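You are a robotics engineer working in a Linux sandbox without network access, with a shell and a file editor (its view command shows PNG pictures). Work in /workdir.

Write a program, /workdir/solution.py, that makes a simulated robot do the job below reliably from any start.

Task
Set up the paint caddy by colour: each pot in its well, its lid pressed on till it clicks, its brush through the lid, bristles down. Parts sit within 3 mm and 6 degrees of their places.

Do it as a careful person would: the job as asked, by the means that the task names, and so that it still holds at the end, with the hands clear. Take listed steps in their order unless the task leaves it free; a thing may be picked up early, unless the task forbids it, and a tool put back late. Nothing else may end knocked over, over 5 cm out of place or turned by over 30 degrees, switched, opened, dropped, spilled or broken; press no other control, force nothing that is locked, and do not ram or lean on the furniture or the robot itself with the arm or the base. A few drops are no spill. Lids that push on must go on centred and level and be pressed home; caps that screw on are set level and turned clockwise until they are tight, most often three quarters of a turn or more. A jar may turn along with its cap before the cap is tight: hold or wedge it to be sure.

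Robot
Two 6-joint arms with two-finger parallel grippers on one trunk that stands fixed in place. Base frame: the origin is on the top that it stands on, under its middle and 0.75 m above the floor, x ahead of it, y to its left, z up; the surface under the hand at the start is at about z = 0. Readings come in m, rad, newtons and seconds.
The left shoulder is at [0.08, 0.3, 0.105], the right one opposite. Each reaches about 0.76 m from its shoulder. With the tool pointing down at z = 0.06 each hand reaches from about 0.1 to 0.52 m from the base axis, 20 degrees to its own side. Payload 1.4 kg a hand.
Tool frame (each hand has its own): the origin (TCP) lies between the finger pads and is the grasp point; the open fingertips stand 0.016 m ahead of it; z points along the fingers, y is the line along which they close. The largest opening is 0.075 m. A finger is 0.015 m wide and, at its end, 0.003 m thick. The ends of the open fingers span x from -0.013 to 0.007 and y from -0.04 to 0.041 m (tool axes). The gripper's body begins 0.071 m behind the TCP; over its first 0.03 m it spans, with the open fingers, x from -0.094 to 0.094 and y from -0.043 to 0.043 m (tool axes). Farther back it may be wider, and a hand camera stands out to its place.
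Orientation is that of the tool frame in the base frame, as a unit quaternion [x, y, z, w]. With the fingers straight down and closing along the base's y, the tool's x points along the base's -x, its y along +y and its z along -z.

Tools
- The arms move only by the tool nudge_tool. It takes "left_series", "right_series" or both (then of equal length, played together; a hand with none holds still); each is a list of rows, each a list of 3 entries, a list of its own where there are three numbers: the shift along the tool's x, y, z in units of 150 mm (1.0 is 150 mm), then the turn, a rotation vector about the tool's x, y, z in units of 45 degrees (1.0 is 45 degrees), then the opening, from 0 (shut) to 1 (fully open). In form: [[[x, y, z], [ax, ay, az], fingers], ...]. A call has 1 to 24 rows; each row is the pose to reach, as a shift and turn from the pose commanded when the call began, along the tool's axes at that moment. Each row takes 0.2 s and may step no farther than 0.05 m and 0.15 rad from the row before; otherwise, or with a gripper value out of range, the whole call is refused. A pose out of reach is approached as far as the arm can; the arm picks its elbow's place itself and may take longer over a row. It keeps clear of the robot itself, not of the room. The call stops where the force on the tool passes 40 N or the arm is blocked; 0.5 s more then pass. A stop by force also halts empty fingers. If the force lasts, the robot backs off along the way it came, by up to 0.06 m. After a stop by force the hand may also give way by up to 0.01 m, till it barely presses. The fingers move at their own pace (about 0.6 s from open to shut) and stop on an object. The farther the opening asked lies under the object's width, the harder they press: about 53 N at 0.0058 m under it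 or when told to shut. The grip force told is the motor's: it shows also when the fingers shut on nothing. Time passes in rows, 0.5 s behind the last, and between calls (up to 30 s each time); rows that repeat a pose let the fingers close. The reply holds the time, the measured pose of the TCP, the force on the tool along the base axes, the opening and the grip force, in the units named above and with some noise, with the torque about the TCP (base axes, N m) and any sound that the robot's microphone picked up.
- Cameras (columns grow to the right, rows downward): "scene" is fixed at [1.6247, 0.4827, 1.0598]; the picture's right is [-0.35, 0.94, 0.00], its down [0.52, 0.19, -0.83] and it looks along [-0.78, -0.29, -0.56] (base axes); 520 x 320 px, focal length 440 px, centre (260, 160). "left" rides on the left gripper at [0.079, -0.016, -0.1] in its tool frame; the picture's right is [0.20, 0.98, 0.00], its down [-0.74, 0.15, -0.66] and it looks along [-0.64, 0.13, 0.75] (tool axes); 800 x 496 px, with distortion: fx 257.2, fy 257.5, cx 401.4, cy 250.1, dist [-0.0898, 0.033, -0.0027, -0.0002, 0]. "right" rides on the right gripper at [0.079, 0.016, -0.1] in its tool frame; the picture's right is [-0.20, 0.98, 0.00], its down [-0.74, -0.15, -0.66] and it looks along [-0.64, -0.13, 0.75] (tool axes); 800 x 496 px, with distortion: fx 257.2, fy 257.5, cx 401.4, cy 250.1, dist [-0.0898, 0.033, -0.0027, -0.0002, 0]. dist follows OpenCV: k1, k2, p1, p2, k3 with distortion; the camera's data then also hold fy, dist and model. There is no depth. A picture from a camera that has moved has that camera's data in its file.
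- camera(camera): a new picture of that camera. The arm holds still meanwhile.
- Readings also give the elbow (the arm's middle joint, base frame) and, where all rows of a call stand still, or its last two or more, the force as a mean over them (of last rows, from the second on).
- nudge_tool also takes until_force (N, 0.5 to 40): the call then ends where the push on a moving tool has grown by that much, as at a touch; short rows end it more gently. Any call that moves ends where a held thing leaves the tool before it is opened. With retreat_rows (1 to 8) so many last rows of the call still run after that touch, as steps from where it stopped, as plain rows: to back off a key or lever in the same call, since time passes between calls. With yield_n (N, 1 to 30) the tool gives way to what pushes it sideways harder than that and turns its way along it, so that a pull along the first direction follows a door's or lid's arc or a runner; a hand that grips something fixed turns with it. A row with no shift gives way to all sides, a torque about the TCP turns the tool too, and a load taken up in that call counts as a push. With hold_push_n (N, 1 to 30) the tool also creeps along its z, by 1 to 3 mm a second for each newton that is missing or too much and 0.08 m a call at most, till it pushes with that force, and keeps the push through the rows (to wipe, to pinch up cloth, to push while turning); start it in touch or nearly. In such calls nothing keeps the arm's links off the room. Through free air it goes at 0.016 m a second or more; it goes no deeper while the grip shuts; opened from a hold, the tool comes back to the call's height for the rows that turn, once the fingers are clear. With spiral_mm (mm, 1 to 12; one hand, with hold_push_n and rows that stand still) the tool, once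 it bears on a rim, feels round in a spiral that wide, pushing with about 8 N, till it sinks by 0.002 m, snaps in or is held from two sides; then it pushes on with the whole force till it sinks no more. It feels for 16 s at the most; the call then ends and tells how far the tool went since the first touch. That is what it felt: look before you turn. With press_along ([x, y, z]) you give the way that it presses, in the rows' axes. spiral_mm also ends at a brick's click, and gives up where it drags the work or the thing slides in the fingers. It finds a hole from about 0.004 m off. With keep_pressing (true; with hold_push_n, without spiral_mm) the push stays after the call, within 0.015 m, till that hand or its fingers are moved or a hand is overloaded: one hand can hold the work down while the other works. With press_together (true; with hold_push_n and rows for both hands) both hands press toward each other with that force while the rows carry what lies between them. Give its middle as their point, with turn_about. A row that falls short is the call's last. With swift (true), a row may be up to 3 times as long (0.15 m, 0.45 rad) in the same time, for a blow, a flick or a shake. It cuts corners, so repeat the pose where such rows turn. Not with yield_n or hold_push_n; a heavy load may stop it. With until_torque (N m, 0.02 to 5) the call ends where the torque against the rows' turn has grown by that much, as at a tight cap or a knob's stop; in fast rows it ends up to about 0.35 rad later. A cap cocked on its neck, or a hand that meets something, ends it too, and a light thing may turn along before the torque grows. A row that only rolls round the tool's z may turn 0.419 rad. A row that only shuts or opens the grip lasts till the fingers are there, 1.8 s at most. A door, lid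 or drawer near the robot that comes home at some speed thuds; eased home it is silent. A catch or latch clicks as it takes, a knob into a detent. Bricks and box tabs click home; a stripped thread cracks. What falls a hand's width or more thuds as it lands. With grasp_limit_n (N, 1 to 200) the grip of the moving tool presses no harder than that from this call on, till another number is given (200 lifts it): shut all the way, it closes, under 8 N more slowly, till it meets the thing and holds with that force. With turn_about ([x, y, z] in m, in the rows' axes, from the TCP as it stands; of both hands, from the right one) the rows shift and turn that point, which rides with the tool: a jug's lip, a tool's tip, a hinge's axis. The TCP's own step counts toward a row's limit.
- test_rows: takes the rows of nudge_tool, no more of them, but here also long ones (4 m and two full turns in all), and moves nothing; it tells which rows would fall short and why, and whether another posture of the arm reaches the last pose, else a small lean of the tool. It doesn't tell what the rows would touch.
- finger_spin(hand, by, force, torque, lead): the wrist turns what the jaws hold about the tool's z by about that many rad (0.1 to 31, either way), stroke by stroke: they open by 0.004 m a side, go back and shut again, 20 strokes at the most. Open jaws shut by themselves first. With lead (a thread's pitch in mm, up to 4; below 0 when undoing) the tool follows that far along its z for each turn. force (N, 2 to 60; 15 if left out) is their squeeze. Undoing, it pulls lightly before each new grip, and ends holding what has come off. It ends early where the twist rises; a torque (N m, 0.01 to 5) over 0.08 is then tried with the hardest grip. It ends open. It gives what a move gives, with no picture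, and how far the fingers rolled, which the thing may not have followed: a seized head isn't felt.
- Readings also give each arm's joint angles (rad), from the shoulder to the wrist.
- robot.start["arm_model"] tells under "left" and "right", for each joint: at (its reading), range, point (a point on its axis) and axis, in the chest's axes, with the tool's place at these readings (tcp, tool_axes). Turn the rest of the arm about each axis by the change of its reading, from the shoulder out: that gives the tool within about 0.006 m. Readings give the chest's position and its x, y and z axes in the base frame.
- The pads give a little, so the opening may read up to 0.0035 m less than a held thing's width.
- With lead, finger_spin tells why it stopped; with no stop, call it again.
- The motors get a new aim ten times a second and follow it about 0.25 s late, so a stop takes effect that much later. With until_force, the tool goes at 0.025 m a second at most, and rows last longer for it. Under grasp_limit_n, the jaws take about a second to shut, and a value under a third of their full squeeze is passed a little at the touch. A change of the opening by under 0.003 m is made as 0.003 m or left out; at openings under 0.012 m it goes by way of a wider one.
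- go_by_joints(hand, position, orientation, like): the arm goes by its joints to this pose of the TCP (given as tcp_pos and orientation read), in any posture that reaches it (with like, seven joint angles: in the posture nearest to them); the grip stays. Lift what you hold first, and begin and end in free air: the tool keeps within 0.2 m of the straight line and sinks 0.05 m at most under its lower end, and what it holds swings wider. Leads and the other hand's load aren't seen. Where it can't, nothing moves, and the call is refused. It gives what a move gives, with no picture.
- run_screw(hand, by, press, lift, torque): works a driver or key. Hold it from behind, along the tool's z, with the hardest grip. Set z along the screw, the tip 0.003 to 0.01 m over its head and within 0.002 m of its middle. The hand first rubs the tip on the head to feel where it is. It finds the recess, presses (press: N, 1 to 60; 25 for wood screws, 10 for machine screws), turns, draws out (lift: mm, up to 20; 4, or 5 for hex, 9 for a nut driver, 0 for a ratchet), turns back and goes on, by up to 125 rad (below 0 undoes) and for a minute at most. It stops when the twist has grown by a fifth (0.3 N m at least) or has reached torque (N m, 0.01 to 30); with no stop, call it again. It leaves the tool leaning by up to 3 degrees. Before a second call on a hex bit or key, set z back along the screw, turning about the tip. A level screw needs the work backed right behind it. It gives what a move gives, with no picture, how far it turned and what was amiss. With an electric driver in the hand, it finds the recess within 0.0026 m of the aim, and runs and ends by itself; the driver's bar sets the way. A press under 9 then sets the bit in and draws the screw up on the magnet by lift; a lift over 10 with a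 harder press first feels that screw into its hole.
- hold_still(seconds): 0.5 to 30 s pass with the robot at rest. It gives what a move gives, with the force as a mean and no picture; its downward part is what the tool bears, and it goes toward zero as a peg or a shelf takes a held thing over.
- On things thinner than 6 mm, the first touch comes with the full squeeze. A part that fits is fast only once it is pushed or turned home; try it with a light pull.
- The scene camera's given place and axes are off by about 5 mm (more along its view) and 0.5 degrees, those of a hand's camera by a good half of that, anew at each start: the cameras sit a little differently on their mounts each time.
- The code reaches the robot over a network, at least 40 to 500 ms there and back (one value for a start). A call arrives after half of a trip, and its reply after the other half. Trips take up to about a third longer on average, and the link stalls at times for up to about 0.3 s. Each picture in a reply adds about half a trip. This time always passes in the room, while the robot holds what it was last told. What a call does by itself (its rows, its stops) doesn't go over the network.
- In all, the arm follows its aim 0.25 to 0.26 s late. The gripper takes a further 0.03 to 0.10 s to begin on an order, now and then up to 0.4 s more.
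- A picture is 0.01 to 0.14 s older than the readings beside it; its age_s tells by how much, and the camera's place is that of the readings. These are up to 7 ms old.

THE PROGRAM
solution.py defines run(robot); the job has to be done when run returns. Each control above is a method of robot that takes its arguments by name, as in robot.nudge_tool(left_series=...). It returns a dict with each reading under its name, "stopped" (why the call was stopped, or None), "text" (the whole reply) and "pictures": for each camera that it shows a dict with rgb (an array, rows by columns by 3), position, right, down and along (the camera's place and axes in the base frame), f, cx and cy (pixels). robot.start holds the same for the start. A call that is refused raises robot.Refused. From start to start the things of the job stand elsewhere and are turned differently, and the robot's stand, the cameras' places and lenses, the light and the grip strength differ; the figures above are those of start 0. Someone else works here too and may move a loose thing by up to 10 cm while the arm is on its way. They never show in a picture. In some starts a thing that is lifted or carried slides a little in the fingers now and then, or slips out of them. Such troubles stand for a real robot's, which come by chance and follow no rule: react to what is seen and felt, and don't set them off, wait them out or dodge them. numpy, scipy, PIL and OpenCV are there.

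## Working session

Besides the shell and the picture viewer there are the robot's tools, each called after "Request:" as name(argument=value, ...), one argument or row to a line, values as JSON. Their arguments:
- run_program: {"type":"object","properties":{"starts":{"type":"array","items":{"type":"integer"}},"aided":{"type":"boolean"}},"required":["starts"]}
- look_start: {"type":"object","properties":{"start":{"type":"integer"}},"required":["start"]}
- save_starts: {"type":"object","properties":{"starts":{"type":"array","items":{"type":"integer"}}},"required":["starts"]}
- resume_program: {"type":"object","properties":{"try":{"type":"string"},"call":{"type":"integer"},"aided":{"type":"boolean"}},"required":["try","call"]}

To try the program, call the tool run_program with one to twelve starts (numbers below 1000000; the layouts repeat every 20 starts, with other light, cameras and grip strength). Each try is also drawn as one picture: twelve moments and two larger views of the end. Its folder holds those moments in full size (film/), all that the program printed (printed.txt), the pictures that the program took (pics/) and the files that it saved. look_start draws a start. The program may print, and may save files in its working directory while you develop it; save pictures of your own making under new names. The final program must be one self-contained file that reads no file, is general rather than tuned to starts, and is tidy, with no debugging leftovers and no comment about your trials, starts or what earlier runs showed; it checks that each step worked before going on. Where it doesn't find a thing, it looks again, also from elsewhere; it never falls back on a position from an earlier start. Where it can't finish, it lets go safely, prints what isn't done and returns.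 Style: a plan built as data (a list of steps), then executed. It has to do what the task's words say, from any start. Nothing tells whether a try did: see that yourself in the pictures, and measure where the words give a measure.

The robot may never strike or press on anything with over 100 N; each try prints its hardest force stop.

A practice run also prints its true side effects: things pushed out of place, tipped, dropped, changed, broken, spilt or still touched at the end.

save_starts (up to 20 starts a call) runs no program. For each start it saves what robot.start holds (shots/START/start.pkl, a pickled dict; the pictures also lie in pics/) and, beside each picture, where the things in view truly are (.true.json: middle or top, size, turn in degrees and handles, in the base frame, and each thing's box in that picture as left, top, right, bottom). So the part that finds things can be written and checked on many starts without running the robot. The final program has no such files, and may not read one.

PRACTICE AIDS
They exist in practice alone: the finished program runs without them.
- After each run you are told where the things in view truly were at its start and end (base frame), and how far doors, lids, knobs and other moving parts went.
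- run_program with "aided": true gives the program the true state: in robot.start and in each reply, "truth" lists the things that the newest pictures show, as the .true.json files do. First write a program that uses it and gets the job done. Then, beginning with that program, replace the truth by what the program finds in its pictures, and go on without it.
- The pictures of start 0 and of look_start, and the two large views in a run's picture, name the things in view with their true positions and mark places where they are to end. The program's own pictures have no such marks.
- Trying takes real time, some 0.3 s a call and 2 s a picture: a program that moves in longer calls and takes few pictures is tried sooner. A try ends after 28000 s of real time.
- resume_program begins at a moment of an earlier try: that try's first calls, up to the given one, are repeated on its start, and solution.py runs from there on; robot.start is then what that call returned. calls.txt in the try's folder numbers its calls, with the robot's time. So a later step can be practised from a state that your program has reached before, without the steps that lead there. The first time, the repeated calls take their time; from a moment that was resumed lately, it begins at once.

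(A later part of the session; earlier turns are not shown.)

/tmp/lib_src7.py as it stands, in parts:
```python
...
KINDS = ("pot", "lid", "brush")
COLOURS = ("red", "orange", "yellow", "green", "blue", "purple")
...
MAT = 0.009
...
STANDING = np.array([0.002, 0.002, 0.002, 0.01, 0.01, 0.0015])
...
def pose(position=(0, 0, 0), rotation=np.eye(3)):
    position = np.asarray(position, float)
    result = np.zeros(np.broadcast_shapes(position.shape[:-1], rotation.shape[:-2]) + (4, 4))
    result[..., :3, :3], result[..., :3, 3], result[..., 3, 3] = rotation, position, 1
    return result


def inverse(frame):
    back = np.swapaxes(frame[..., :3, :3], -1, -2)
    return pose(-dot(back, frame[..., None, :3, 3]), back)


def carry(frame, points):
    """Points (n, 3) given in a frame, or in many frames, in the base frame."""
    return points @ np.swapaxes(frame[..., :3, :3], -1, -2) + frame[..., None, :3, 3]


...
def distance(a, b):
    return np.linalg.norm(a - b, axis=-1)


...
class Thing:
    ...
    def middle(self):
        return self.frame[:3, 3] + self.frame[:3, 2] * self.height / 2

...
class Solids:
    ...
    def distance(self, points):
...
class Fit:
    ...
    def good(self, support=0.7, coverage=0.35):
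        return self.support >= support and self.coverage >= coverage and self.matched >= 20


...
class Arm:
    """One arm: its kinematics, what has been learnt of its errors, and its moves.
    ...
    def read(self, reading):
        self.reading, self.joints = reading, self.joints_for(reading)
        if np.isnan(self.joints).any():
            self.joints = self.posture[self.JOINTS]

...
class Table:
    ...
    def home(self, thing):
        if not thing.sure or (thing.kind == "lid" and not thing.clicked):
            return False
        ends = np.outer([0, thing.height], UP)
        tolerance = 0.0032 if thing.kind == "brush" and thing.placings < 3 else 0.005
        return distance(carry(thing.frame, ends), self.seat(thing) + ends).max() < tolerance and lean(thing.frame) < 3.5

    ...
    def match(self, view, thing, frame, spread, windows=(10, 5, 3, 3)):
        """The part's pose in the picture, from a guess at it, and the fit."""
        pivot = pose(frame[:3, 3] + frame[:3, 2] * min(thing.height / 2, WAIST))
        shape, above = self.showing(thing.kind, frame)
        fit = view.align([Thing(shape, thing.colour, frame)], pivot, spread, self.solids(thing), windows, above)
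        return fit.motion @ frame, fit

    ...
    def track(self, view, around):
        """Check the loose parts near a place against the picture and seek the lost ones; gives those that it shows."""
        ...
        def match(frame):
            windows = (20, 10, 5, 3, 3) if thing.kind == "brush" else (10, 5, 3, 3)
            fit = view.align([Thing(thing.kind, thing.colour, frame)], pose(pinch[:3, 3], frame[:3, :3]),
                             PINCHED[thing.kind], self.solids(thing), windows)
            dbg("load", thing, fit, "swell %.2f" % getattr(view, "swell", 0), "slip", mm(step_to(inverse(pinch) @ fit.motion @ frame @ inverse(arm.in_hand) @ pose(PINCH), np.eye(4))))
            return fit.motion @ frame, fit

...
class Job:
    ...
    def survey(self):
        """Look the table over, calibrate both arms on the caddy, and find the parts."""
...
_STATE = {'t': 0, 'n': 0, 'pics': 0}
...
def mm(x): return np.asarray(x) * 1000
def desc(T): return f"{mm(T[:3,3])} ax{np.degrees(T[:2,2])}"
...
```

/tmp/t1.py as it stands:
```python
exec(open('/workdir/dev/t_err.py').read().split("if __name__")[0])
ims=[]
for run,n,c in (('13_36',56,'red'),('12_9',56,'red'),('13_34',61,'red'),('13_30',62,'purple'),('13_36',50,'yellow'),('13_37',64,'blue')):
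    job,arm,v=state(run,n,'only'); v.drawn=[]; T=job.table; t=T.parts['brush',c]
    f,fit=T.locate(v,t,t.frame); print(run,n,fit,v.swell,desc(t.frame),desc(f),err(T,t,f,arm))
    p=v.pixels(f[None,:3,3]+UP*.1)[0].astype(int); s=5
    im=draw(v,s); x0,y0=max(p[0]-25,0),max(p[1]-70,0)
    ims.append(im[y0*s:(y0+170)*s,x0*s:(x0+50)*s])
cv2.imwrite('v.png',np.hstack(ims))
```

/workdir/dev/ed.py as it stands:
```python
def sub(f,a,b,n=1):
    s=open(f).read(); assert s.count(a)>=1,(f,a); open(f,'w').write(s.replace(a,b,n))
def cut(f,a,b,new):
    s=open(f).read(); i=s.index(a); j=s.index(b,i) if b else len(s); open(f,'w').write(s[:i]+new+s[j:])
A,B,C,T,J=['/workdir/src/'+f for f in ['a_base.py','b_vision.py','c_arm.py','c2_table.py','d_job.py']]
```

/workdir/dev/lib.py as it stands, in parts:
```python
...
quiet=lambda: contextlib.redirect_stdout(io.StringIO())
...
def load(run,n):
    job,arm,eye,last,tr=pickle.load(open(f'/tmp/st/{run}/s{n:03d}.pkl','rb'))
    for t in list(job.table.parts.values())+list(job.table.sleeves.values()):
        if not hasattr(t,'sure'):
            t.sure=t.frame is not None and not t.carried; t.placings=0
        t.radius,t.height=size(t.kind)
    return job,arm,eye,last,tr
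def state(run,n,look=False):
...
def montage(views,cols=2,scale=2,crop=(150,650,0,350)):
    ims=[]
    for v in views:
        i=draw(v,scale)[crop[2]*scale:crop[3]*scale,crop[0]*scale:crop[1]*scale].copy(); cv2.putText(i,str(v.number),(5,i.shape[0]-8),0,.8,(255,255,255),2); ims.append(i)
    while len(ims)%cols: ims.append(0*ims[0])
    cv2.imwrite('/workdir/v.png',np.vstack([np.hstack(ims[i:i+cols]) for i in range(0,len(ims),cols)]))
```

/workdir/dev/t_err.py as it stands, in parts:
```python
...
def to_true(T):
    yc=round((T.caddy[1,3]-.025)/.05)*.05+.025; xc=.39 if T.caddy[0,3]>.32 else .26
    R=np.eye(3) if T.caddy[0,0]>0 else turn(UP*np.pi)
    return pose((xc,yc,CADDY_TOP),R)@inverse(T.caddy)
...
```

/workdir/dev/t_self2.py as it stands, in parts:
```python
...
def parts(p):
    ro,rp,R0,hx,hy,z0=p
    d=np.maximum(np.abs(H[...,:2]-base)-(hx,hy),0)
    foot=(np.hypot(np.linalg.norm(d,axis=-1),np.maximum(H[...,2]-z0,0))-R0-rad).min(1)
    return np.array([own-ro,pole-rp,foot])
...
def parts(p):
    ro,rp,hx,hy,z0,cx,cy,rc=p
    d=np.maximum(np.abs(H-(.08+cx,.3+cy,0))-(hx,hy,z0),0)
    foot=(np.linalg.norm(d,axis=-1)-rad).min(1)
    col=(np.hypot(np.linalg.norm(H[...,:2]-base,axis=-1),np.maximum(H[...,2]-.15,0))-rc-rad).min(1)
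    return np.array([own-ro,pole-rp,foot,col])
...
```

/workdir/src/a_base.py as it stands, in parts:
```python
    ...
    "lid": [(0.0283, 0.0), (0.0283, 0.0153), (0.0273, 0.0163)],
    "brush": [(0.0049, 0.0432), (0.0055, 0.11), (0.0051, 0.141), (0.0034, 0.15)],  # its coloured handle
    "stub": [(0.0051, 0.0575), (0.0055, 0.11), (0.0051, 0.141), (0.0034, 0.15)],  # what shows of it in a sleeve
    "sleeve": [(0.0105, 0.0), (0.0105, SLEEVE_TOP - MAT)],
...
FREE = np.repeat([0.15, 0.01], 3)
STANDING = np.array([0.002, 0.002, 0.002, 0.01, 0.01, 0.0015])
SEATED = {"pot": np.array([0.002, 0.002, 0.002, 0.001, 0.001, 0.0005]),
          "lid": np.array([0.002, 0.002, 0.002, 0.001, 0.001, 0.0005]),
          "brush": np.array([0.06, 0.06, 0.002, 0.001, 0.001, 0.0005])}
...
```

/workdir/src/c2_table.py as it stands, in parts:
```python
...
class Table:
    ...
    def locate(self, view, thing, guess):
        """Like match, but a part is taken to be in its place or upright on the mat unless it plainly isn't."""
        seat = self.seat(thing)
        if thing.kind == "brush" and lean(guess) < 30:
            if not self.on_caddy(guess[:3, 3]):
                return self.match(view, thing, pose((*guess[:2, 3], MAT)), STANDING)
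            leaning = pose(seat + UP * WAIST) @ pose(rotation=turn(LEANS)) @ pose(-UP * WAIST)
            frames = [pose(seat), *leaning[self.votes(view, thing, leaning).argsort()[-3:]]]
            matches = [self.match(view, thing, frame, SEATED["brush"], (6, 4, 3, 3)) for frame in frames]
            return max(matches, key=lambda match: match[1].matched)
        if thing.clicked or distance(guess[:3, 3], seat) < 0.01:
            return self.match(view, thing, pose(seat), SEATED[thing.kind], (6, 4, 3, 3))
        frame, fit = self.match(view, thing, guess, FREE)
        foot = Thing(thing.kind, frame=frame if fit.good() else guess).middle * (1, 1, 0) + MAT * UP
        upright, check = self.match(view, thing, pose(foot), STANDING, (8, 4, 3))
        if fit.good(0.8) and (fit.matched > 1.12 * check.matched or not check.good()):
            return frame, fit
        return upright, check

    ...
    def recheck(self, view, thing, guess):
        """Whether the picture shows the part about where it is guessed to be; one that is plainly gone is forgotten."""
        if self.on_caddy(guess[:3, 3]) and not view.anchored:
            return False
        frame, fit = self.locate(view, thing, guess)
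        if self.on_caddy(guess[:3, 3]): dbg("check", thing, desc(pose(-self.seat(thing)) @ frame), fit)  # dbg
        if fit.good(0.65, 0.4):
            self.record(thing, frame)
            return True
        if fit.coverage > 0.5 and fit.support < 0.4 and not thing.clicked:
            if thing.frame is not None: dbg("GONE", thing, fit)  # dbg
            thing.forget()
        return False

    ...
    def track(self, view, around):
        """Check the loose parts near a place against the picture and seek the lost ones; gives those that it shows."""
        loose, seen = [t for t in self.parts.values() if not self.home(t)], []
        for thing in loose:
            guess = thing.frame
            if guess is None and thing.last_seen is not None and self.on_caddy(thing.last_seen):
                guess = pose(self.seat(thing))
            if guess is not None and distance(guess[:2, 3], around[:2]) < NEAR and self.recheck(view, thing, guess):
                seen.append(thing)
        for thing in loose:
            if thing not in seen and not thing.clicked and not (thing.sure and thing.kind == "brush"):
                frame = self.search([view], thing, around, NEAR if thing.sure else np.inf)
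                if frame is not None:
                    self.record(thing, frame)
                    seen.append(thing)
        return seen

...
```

View /workdir/v.png

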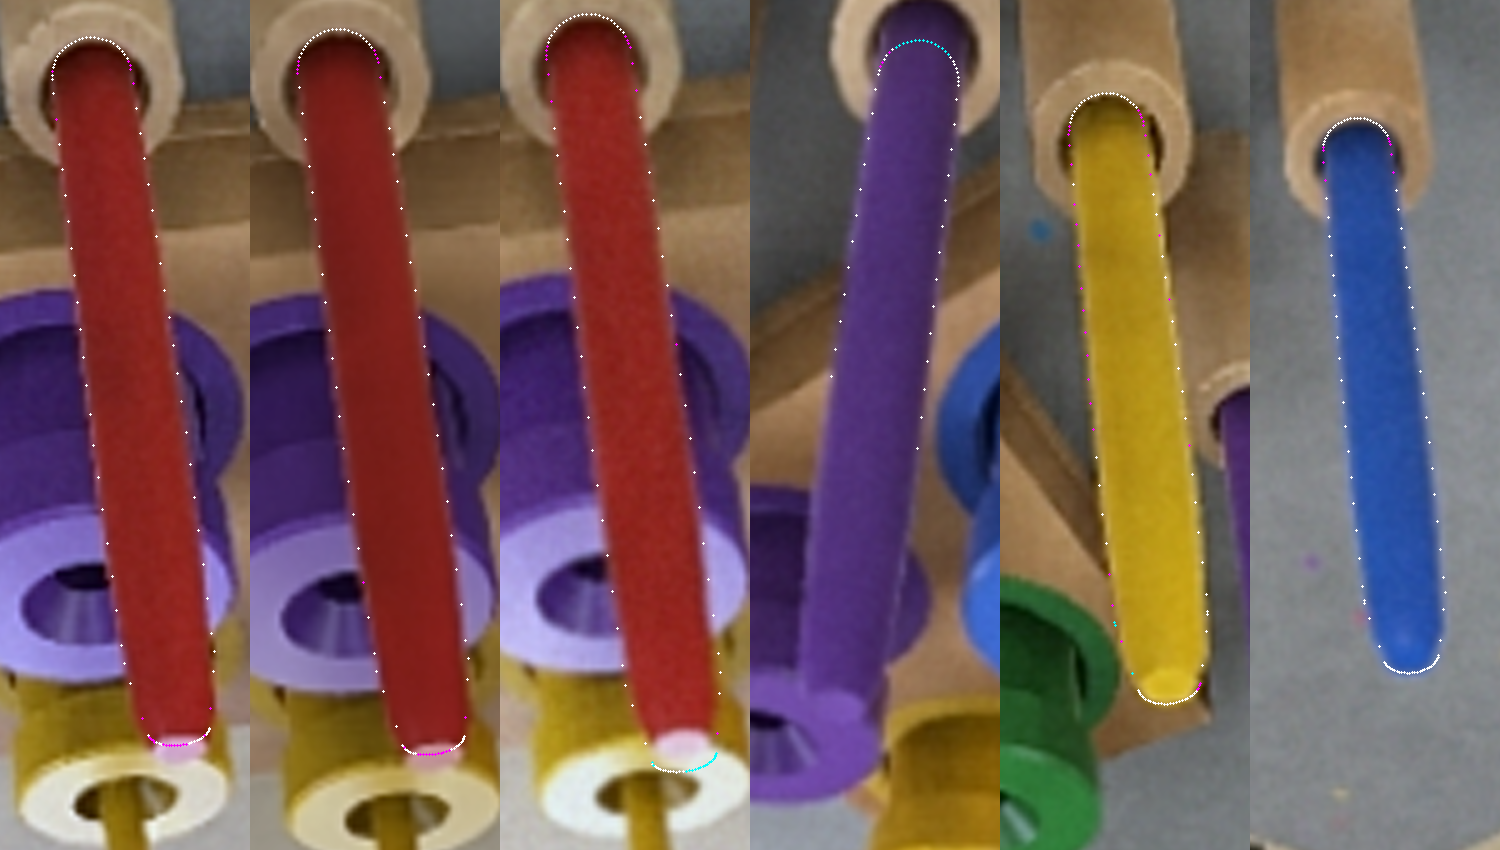

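```bash
cd /workdir; export OMP_NUM_THREADS=1; cat > /tmp/e3.py <<'EOF'
exec(open('/workdir/dev/ed.py').read())
sub(A,"STANDING = np.array([0.002, 0.002, 0.002, 0.01, 0.01, 0.0015])\n","STANDING = np.array([0.002, 0.002, 0.002, 0.01, 0.01, 0.0015])\nSLEEVED = np.array([0.002, 0.002, 0.002, 0.01, 0.01, 0.0002])\n")
sub(T,"return self.match(view, thing, pose((*guess[:2, 3], MAT)), STANDING)","return self.match(view, thing, pose((*guess[:2, 3], MAT)), SLEEVED, (16, 10, 5, 3, 3))")
EOF
python3 /tmp/e3.py; python3 dev/t_pick.py brush show 13_28 13_30 13_32 13_34 > /tmp/o1 2>&1 & python3 dev/t_pick.py brush show 13_36 13_37 13_39 12_5 12_9  > /tmp/o2 2>&1; wait; cat /tmp/o1 /tmp/o2 | cut -c1-220 | grep -E "red|median|purple|False|GONE|MOVED"; python3 /tmp/t1.py
```

```text
13_28 57 red brush anch True <99 s0.92 c1.00> [-0.1  0.4  1.6] [-0.4  0.2  0.2]
13_28 60 purple brush anch True <96 s0.89 c1.00> [-1.2  1.1  0.9] [1.2 0.2 0. ]
13_30 58 red brush anch True <101 s0.94 c1.00> [-0.9  0.5  1.4] [-0.3 -0.2  0. ]
13_30 62 purple brush anch True <45 s0.79 c0.53> None [-1.  -0.5  0. ] [0 p62 0s] MOVED purple brush [249.8  36.   85.8] -> [239.4  45.8   9. ] ax[ 0. -0.]
13_32 58 red brush anch True <99 s0.92 c1.00> [-0.3  1.   1.3] [0.1 0.  0.1]
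13_32 61 purple brush anch True <97 s0.90 c1.00> [-0.4 -0.2  0.2] [0.8 0.3 0.1]
13_34 61 red brush anch True <75 s0.83 c0.83> [-0.9  0.2  1.6] [0.2 0.5 0. ]
13_34 64 red brush anch True <62 s0.95 c0.84> [0.2 1.1 0.2] [-0.8  1.2  0.1]
13_34 67 purple brush anch True <95 s0.88 c1.00> [ 0.6  0.3 -0. ] [ 0.8  0.6 -0. ]
brush   24 median [  0.6   0.2   0.   87.9 100. ] sd [ 0.6  0.3  0.1  6.3 10.3] min [-1.  -0.5 -0.1 66.7 52.8] max [  1.6   0.6   0.2  93.5 100. ]
brush on caddy 3 median [-0.3  0.5  0.2 96.8 81.8] sd [0.5 0.4 0.1 1.9 1.2] min [-0.8  0.3  0.1 95.4 81.8] max [  0.4   1.2   0.3 100.   84.4]
13_36 56 red brush anch True <95 s0.88 c1.00> [-1.  -0.1  1.8] [0.5 0.3 0.2]
13_36 59 purple brush anch True <96 s0.89 c1.00> [-0.   0.3  0.2] [ 0.8  0.5 -0. ]
13_37 58 red brush anch True <101 s0.95 c0.98> [-0.6  0.3  1.3] [0.7 0.2 0.2]
13_37 61 purple brush anch True <97 s0.90 c1.00> [0.7 0.8 0.8] [1.  0.2 0. ]
13_39 62 red brush anch True <98 s0.91 c1.00> [-0.1  0.5  1.5] [0.2 0.1 0.2]
13_39 65 purple brush anch True <98 s0.91 c1.00> [-0.5  0.1  0.7] [0.8 0.2 0. ]
12_5 65 red brush anch True <98 s0.91 c1.00> [-1.2  0.2  0.9] [ 0.2 -0.2 -0. ]
12_5 68 red brush anch True <63 s0.98 c0.83> [ 0.2 -0.5  0.2] [-0.2 -0.2  0.2]
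12_5 71 purple brush anch True <97 s0.90 c1.00> [-0.1  0.6  0.2] [ 0.6  0.6 -0.1]
12_9 56 red brush anch True <98 s0.91 c1.00> [-0.5  0.2  1.7] [0.8 0.1 0.2]
12_9 59 purple brush anch True <98 s0.91 c1.00> [ 0.6 -0.1  0.1] [0.9 0.3 0. ]
brush   30 median [  0.7   0.1  -0.   88.9 100. ] sd [0.3 0.2 0.1 5.  2.4] min [-0.1 -0.4 -0.1 66.7 87. ] max [  1.5   0.6   0.2  95.3 100. ]
brush on caddy 6 median [ -0.5   0.2   0.2 100.   81.2] sd [0.2 0.2 0.  1.8 1. ] min [-0.7 -0.2  0.1 95.2 80.5] max [  0.    0.5   0.2 100.   83.1]
13_36 56 <95 s0.88 c1.00> -0.5951956255214096 [ 236.1 -150.4    7.2] ax[ 0. -0.] [ 234.8 -151.     8.8] ax[-0.1 -0. ] [0.5 0.3 0.2]
12_9 56 <98 s0.91 c1.00> -0.5119884513116544 [ 253.7 -147.8    7.3] ax[ 0. -0.] [ 252.5 -147.9    8.8] ax[-0.1 -0. ] [0.8 0.1 0.2]
13_34 61 <75 s0.83 c0.83> -0.3569388682412858 [ 246.9 -144.9    7.4] ax[ 0. -0.] [ 245.8 -145.4    9. ] ax[-0. -0.] [0.2 0.5 0. ]
13_30 62 <45 s0.79 c0.53> 0.09694888817318756 [249.8  36.   10.8] ax[ 0. -0.] [239.4  45.8   9. ] ax[ 0. -0.] [-1.  -0.5  0. ]
13_36 50 <70 s0.67 c0.97> -0.03489587915005675 [237.7 -97.9   8.1] ax[-0.  0.] [ 235.4 -101.8    9. ] ax[0. 0.] [ 1.1  0.2 -0. ]
13_37 64 <100 s0.93 c1.00> -0.111141536150795 [246.8  59.8   8.8] ax[ 0. -0.] [246.1  59.    9. ] ax[ 0.1 -0. ] [ 0.5 -0.3 -0. ]
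```

```bash
cd /workdir; export OMP_NUM_THREADS=1; cat > /tmp/e3.py <<'EOF'
exec(open('/workdir/dev/ed.py').read())
sub(A,"(0.0051, 0.141), (0.0034, 0.15)],  # its coloured handle","(0.0051, 0.141), (0.0034, 0.1493)],  # its coloured handle")
sub(A,'"stub": [(0.0051, 0.0575), (0.0055, 0.11), (0.0051, 0.141), (0.0034, 0.15)]','"stub": [(0.0051, 0.0565), (0.0055, 0.11), (0.0051, 0.141), (0.0034, 0.1493)]')
sub(T,"if fit.good(0.65, 0.4):","if fit.good(0.6, 0.4):")
EOF
python3 /tmp/e3.py; python3 dev/t_pick.py brush 13_28 13_30 13_32 13_34 13_36 13_37 13_39 12_5 12_9 12_13 12_18 > /tmp/o1 2>&1 & python3 dev/t_err.py brush 13_28 13_32 13_34 13_37 13_39 12_5 12_13 12_18 > /tmp/o2 2>&1; wait; cat /tmp/o1 /tmp/o2 | cut -c1-220
```

```text
13_30 62 purple brush anch True <45 s0.79 c0.53> None [-0.8 -0.5  0.4] [0 p62 0s] MOVED purple brush [249.8  36.   85.8] -> [239.2  46.    9. ] ax[ 0. -0.]
12_18 55 green brush anch True <75 s0.69 c1.00> [-7.1  4.4  0.4] [0.9 1.  0.4] [0 p55 0s] MOVED green brush [394.  249.9  84. ] -> [385.9 252.9   9. ] ax[0.1 0.1]
brush   66 median [ -0.1   0.2   0.3  88.4 100. ] sd [0.7 0.5 0.1 5.8 6.7] min [-1.4 -0.5  0.2 65.1 52.8] max [  2.4   2.    0.5  93.5 100. ]
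brush on caddy 11 median [ -0.6   0.4   0.5 100.   81.8] sd [0.4 0.4 0.1 1.6 1.5] min [-1.2 -0.1  0.4 95.2 79.2] max [  0.2   1.2   0.6 100.   84.4]
   held brush 59 true-mine [-0.4  0.7  2.2  0. ] sd [1.3 0.7 1.3 0. ] max 5.4
   seated brush 70 true-mine [ 0.2  0.1  0.4 98.9] sd [0.9 0.5 0.1 2.2] max 2.2
```

```bash
cd /workdir; export OMP_NUM_THREADS=1; python3 dev/t_pick.py pot lid 13_28 13_30 13_32 13_34 13_36 13_37 > /tmp/o1 2>&1 & python3 dev/t_pick.py pot lid 13_39 12_5 12_9 12_13 12_18 10_1 10_6 10_11 > /tmp/o2 2>&1; wait; cat /tmp/o1 /tmp/o2 | cut -c1-260
```

```text
13_30 46 blue lid anch True <70 s1.00 c1.00> None None [0 p46 0s] MOVED red brush [235.7 -52.8  83.5] -> [242.2 -37.7   9. ] ax[-0.  0.] [0 p46 0s] MOVED green brush [ 236.6 -105.7   83.7] -> [239.6 -93.6   9. ] ax[ 0. -0.]
13_32 15 yellow pot anch True <48 s0.96 c0.56> [6.  0.7 2.1] [-3.4 -2.9  2.6] [0 p15 0s] MOVED yellow pot [459.8 264.   34.9] -> [468.8 259.4   6.4] ax[ 0. -0.]
13_32 39 red lid anch True <70 s1.00 c1.00> [-0.9  0.3  0.4] [-0.1  0.3  0.4] [0 p39 0s] GONE green lid <14 s0.29 c0.70> [0 p39 0s] MOVED green lid [ 465.8 -232.2   16.6] -> [ 459.8 -202.3    7.3] ax[ 0. -0.]
13_34 20 red pot anch True <83 s0.97 c0.96> [-1.2 -2.2  3.4] [-0.5  0.5  1. ] [0 p20 0s] GONE green pot <0 s0.00 c0.77> [0 p20 0s] MOVED green pot [370.6 136.1  37.1] -> [310.8 125.6   8.1] ax[-0. -0.]
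13_36 16 orange pot anch True <80 s0.89 c1.00> [-0.6  0.9  1.5] [ 4.9 -0.7 -4.2] [0 p16 0s] MOVED orange pot [286.7 130.3  35.5] -> [282.4 132.   13.2] ax[-2.2  0.8]
pot     36 median [ -0.5   0.4   1.   94.4 100. ] sd [1.3 1.  1.3 3.2 8.2] min [-3.4 -2.9 -4.2 87.8 55.6] max [  4.9   2.9   2.9 100.  100. ]
lid     24 median [  0.1   0.2   0.1 100.  100. ] sd [1.  0.7 0.5 2.6 0. ] min [ -2.8  -1.5  -1.2  90.  100. ] max [  1.    1.7   1.2 100.  100. ]
13_39 35 orange lid - True <68 s0.97 c1.00> [ 0.5  1.4 -0.3] [-0.8  0.6 -0.1] [0 p35 0s] MOVED green lid [ 461.3 -280.6   17.2] -> [ 452.7 -252.4    8.5] ax[ 0. -0.]
12_18 18 blue pot anch True <74 s0.88 c0.93> [-0.8 -1.2 -2.2] [-0.7 -0.9 -0.6] [0 p18 0s] MOVED yellow pot [ 107.3 -162.1   33.5] -> [ 118.1 -153.4   11.9] ax[-15.2  -1.5]
10_1 36 red lid anch True <70 s1.00 c1.00> [ 1.3 -0.6  0.3] [0.1 0.3 0.5] [0 p36 0s] MOVED green brush [ 247.7 -206.7   83.2] -> [ 244.9 -198.9    9.1] ax[-0.  0.]
10_6 14 yellow pot - True <88 s0.98 c1.00> None [-0.2 -1.   5.8] [0 p14 0s] MOVED yellow pot [540.6 226.5  28.2] -> [519.7 221.    1.7] ax[18.4 -0.4]
10_11 17 yellow pot - True <89 s0.99 c1.00> [-7.6  5.   5.4] [6.1 3.5 5.9] [0 p17 0s] MOVED yellow pot [517.  285.8  29.6] -> [492.7 285.3   3.2] ax[21.5 -0.5]
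pot     49 median [ -0.4   0.2   0.8  93.  100. ] sd [1.3 1.  1.9 4.7 7.5] min [-2.4 -2.6 -3.8 82.2 57.8] max [  6.1   3.5   5.9 100.  100. ]
lid     32 median [  0.1   0.2  -0.1 100.  100. ] sd [0.9 0.9 0.9 5.5 0. ] min [ -1.8  -1.5  -1.9  70.  100. ] max [  2.3   2.6   2.4 100.  100. ]
```

```bash
cd /workdir; export OMP_NUM_THREADS=1; cat > /tmp/t1.py <<'EOF'
exec(open('/workdir/dev/t_err.py').read().split("if __name__")[0])
V=[]
for run,n,k,c in (('13_30',46,'lid','blue'),('13_36',16,'pot','orange'),('13_32',39,'lid','red'),('13_32',15,'pot','yellow')):
    job,arm,v=state(run,n,'only'); v.drawn=[]; T=job.table; t=T.parts[k,c]
    T.track(v,t.middle); V.append(v); M=to_true(T)
    print(run,n,'caddy',desc(T.caddy))
    for x in _STATE['truth']: 
        if 'brush' in x['name'] and n==46: print('   ',x['name'],mm(carry(inverse(M),np.array([x['centre']]))[0]))
montage(V,crop=(0,800,0,380),scale=1)
EOF
python3 /tmp/t1.py; grep -E "GONE|MOVED" runs/013_start3[0249]/printed.txt | cut -c1-200
```

```text
[0 p46 0s] MOVED red brush [235.7 -52.8  83.5] -> [242.2 -37.7   9. ] ax[-0.  0.]
[0 p46 0s] MOVED green brush [ 236.6 -105.7   83.7] -> [239.6 -93.6   9. ] ax[ 0. -0.]
13_30 46 caddy [378.3  17.5  37. ] ax[0. 0.]
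    stubby brush [236. -53.  84.]
    stubby brush [240.7  96.9  84. ]
    stubby brush [237.6  -3.   84. ]
    stubby brush [ 234.4 -103.    84. ]
    stubby brush [242.3 146.9  84. ]
    stubby brush [239.2  46.9  84. ]
[0 p16 0s] MOVED orange pot [286.7 130.3  35.5] -> [282.4 132.   13.2] ax[-2.2  0.8]
13_36 16 caddy [375.8 -76.9  37. ] ax[0. 0.]
[0 p39 0s] GONE green lid <14 s0.29 c0.70>
[0 p39 0s] search green lid [ 460. -204.    9.] [0.8] -> [ 459.8 -202.3    7.3] ax[ 0. -0.] <47 s0.96 c0.70>
[0 p39 0s] MOVED green lid [ 465.8 -232.2   16.6] -> [ 459.8 -202.3    7.3] ax[ 0. -0.]
13_32 39 caddy [394.3 -27.3  37. ] ax[0. 0.]
[0 p15 0s] MOVED yellow pot [459.8 264.   34.9] -> [468.8 259.4   6.4] ax[ 0. -0.]
13_32 15 caddy [394.3 -27.3  37. ] ax[0. 0.]
runs/013_start30/printed.txt:[205 p33 352s] GONE yellow lid <0 s0.00 c1.00>
runs/013_start30/printed.txt:[205 p33 352s] MOVED yellow lid [ 202.7 -328.4   17.4] -> [ 253.  -242.3    9.2] ax[0. 0.]
runs/013_start30/printed.txt:[472 p61 748s] MOVED purple brush [239.5  47.1  83.6] -> [249.8  36.   10.8] ax[ 0. -0.]
runs/013_start30/printed.txt:[503 p64 785s] GONE purple brush <14 s0.23 c0.81>
runs/013_start30/printed.txt:[507 p65 797s] MOVED purple brush [330.8 -68.   97. ] -> [343.6 -75.6  22.9] ax[-15.2   8. ]
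runs/013_start30/printed.txt:[509 p66 802s] GONE purple brush <1 s0.02 c0.75>
runs/013_start30/printed.txt:[514 p68 812s] GONE purple brush <1 s0.02 c0.77>
runs/013_start30/printed.txt:[519 p70 822s] GONE purple brush <1 s0.02 c0.76>
runs/013_start30/printed.txt:[586 p79 910s] GONE purple brush <1 s0.02 c0.75>
runs/013_start30/printed.txt:[591 p81 919s] GONE purple brush <1 s0.02 c0.77>
runs/013_start30/printed.txt:[596 p83 928s] GONE purple brush <1 s0.02 c0.72>
runs/013_start30/printed.txt:[601 p85 937s] GONE purple brush <1 s0.02 c0.73>
runs/013_start30/printed.txt:[606 p87 947s] GONE purple brush <1 s0.02 c0.68>
runs/013_start30/printed.txt:[619 p91 985s] GONE purple brush <1 s0.02 c0.73>
runs/013_start30/printed.txt:[624 p93 994s] GONE purple brush <1 s0.02 c0.77>
runs/013_start30/printed.txt:[629 p95 1004s] GONE purple brush <1 s0.02 c0.77>
runs/013_start30/printed.txt:[634 p97 1013s] GONE purple brush <1 s0.02 c0.72>
runs/013_start30/printed.txt:[639 p99 1023s] GONE purple brush <1 s0.02 c0.76>
runs/013_start32/printed.txt:[261 p39 388s] GONE green lid <13 s0.27 c0.69>
runs/013_start32/printed.txt:[261 p39 388s] MOVED green lid [ 465.8 -232.2   16.6] -> [ 460.2 -202.3    7.9] ax[ 0. -0.]
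runs/013_start34/printed.txt:[90 p20 192s] GONE green pot <0 s0.00 c0.77>
runs/013_start34/printed.txt:[90 p20 192s] MOVED green pot [370.6 136.1  37.1] -> [310.8 125.6   8.1] ax[-0. -0.]
runs/013_start39/printed.txt:[218 p35 354s] MOVED green lid [ 461.3 -280.6   17.2] -> [ 452.7 -252.4    8.5] ax[ 0. -0.]
runs/013_start39/printed.txt:[325 p46 515s] MOVED blue lid [ 250.7 -257.1   88.9] -> [ 250.6 -259.7    9.1] ax[0. 0.]
```

View /workdir/v.png

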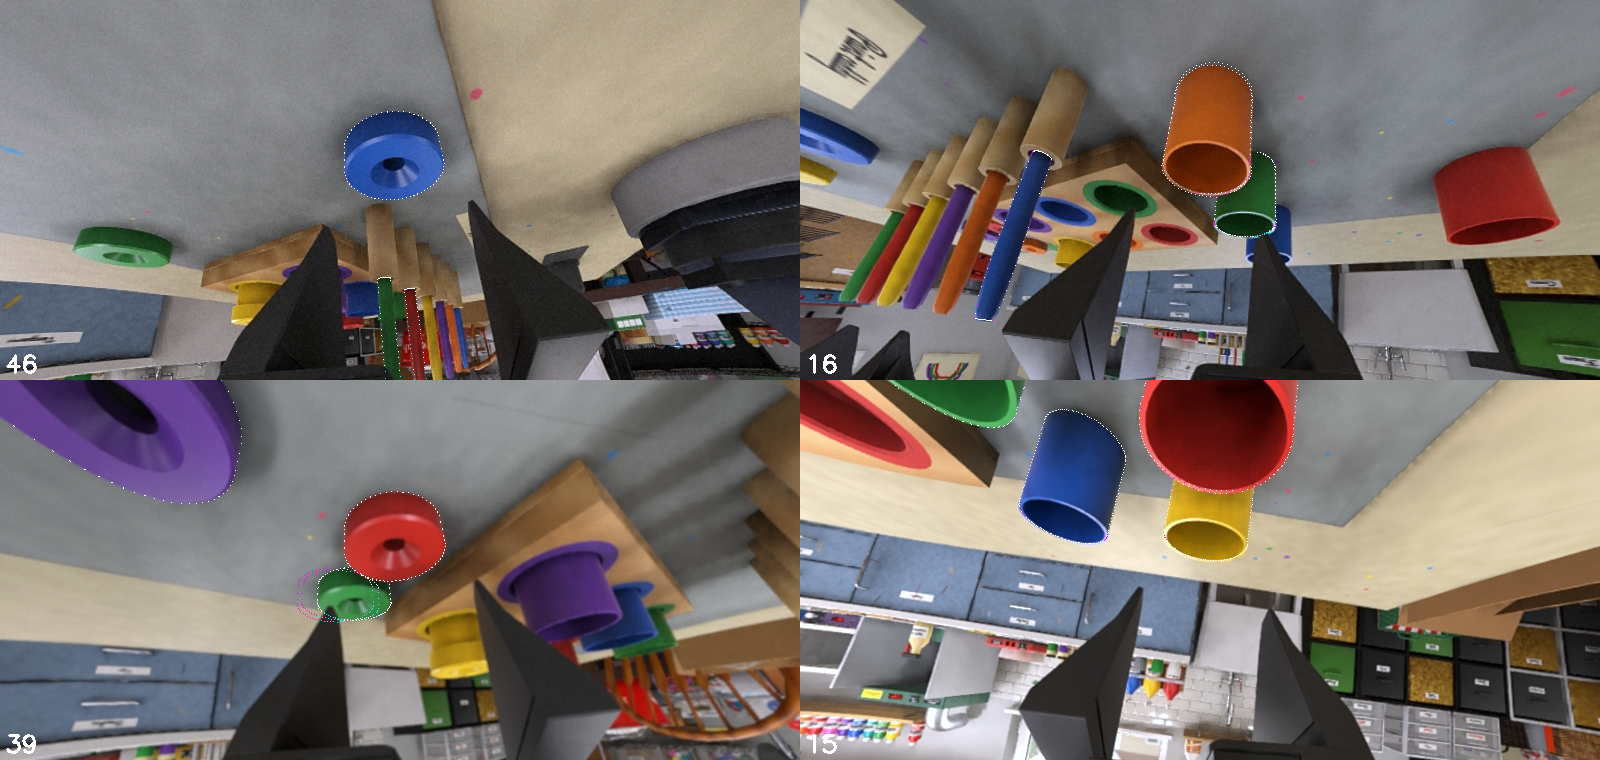

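```bash
cd /workdir; export OMP_NUM_THREADS=1; cat > /tmp/e3.py <<'EOF'
exec(open('/workdir/dev/ed.py').read())
sub(T,"""        loose, seen = [t for t in self.parts.values() if not self.home(t)], []
""","""        loose = [t for t in self.parts.values() if not self.home(t)]
        loose = [t for t in loose if t.kind != "brush" or not t.sure or distance(t.middle, around) < 0.02]
        seen = []
""")
sub(T,"""if thing not in seen and not thing.clicked and not (thing.sure and thing.kind == "brush"):""","""if thing not in seen and not thing.clicked:""")
EOF
python3 /tmp/e3.py; cat dev/t_map.py; cat dev/t_ov2.py
```

```text
exec(open('/workdir/dev/lib.py').read())
class R: start=pickle.load(open('/workdir/shots/0/start.pkl','rb'))
job=Job(R); 
for a in job.arms: a.mount=a.mount
for kind in sys.argv[1:]:
    t=Thing(kind,'red'); print(kind)
    for x in list(np.arange(.10,.221,.02))+[.5,.54,.58,.62]:
        row=[]
        for y in np.arange(0,.57,.04):
            c=min(job.rate_grips(a,t,pose((x,y,MAT)),LIFT)[0].min() for a in job.arms); row.append('  .' if np.isinf(c) else '%3d'%c)
        print('%.2f'%x,''.join(row))
"""t_ov2.py RUN:N ...: look + track overlays"""
exec(open('/workdir/dev/lib.py').read())
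vs=[]
for a in sys.argv[1:]:
    if ':' in a:
        r,n=a.split(':'); job,arm,v=state(r,int(n),True); v.drawn=[]
        job.table.track(v,arm.here[:3,3]); vs.append(v)
montage(vs,cols=2,scale=3,crop=(260,560,0,260))
```

```bash
cd /workdir; export OMP_NUM_THREADS=1; cat > dev/t_survey.py <<'EOF'
"""t_survey.py RUN_START...: redo the survey's searches with the current code"""
exec(open('/workdir/dev/t_err.py').read().split("if __name__")[0])
class End(BaseException): pass
for name in sys.argv[1:]:
    run=glob.glob("/workdir/runs/%03d_start%s"%(int(name.split("_")[0]),name.split("_")[1]))[0]
    start,log=pickle.load(open(run+'/log.pkl','rb'))
    pics=sorted((f for f in glob.glob(run+'/pics/*.png') if not os.path.basename(f).startswith('000')),key=lambda f:int(os.path.basename(f).split('_')[0]))
    cams=[l[2] for l in log if l[0]=='camera']
    class Robot:
        class Refused(Exception): pass
        def __init__(s): s.start=start; s.p=0
        def camera(s,camera):
            r=dict(cams[s.p]); 
            if camera not in r['pictures']: raise End
            r['pictures']={c:dict(p,rgb=cv2.imread(pics[s.p])[...,::-1]) for c,p in r['pictures'].items()}; s.p+=1; return r
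    Arm.take_up=lambda a:None; Arm.glide=lambda a,g:None; Job.travel=lambda *a:None; Job.find=lambda *a:None
    job=Job(Robot())
    try:
        with quiet(): job.survey()
    except End: print('diverged')
    T=job.table; M=to_true(T); tr={}
    for c in cams[:job.robot.p]:
        for x in c.get('truth') or []: tr[x['name'],tuple(x['centre'])]=x
    out=[]
    for k in KINDS:
        row=[]
        for c in COLOURS:
            t=T.parts[k,c]
            if t.frame is None: row.append('  --'); continue
            e=min(distance(np.array(x['centre'])[:2],carry(M,t.middle[None])[0][:2]) for x in tr.values() if k in x['name'])
            row.append('%4.0f'%mm(e))
        out.append(k+''.join(row))
    print(name,job.robot.p,*out,sep='  ')
EOF
python3 dev/t_survey.py 13_28 13_30 13_32 13_34 13_35 13_36 13_37 > /tmp/o1 2>&1 & python3 dev/t_survey.py 13_39 12_5 12_9 12_13 12_18 10_1 10_6 10_11 > /tmp/o2 2>&1; wait; cat /tmp/o1 /tmp/o2 | cut -c1-260
```

```text
13_28  13  pot   1   1   3   1   2   1  lid   0   0   3   3 111 100  brush   1   2   1   1   3   2
13_30  13  pot   0   2   3   0   2   1  lid   1   2   2   3 164  85  brush   0   2   3   4   2   1
13_32  13  pot   1   3   1   2   3   2  lid   1   1  --   1 180 105  brush   2   2   4   1   2   4
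13_34  12  pot   4   1   4   2   2   3  lid   1   2  --   2 121  93  brush   2   2   2   4   2   1
13_35  13  pot   2   1   8   2   0   2  lid   0   2   3   1   3  86  brush   2   2   0   1   3   1
13_36  12  pot   5   1   6   2   2   1  lid   1   2   2   1 139  86  brush   2   1   1   1   2   1
13_37  13  pot   2   0   1   2   1   1  lid   1   2   0   2 132  85  brush   1   1   3   1   2   1
13_39  13  pot   4   1   2   2   1   4  lid   1   1   2   2   1  86  brush   2   1   2   1   2   1
12_5  12  pot   2   2   4   1   1   2  lid   0   1   2   1  93  99  brush   1   1   1   2   2   2
12_9  12  pot   6   1   7   1   2   1  lid   0   1   3   1 134 110  brush   1   2   2   0   3   2
12_13  13  pot   3   3   5   3   1   2  lid   1   1  --   1   1  86  brush   2   1   0   2   2   2
12_18  12  pot   2   0  --   2   0   0  lid   1  --   2   0 130  87  brush   1   3   3   1   2   2
diverged
Traceback (most recent call last):
  File "/workdir/dev/t_survey.py", line 21, in <module>
    T=job.table; M=to_true(T); tr={}
                   ~~~~~~~^^^
  File "<string>", line 4, in to_true
TypeError: 'NoneType' object is not subscriptable
```

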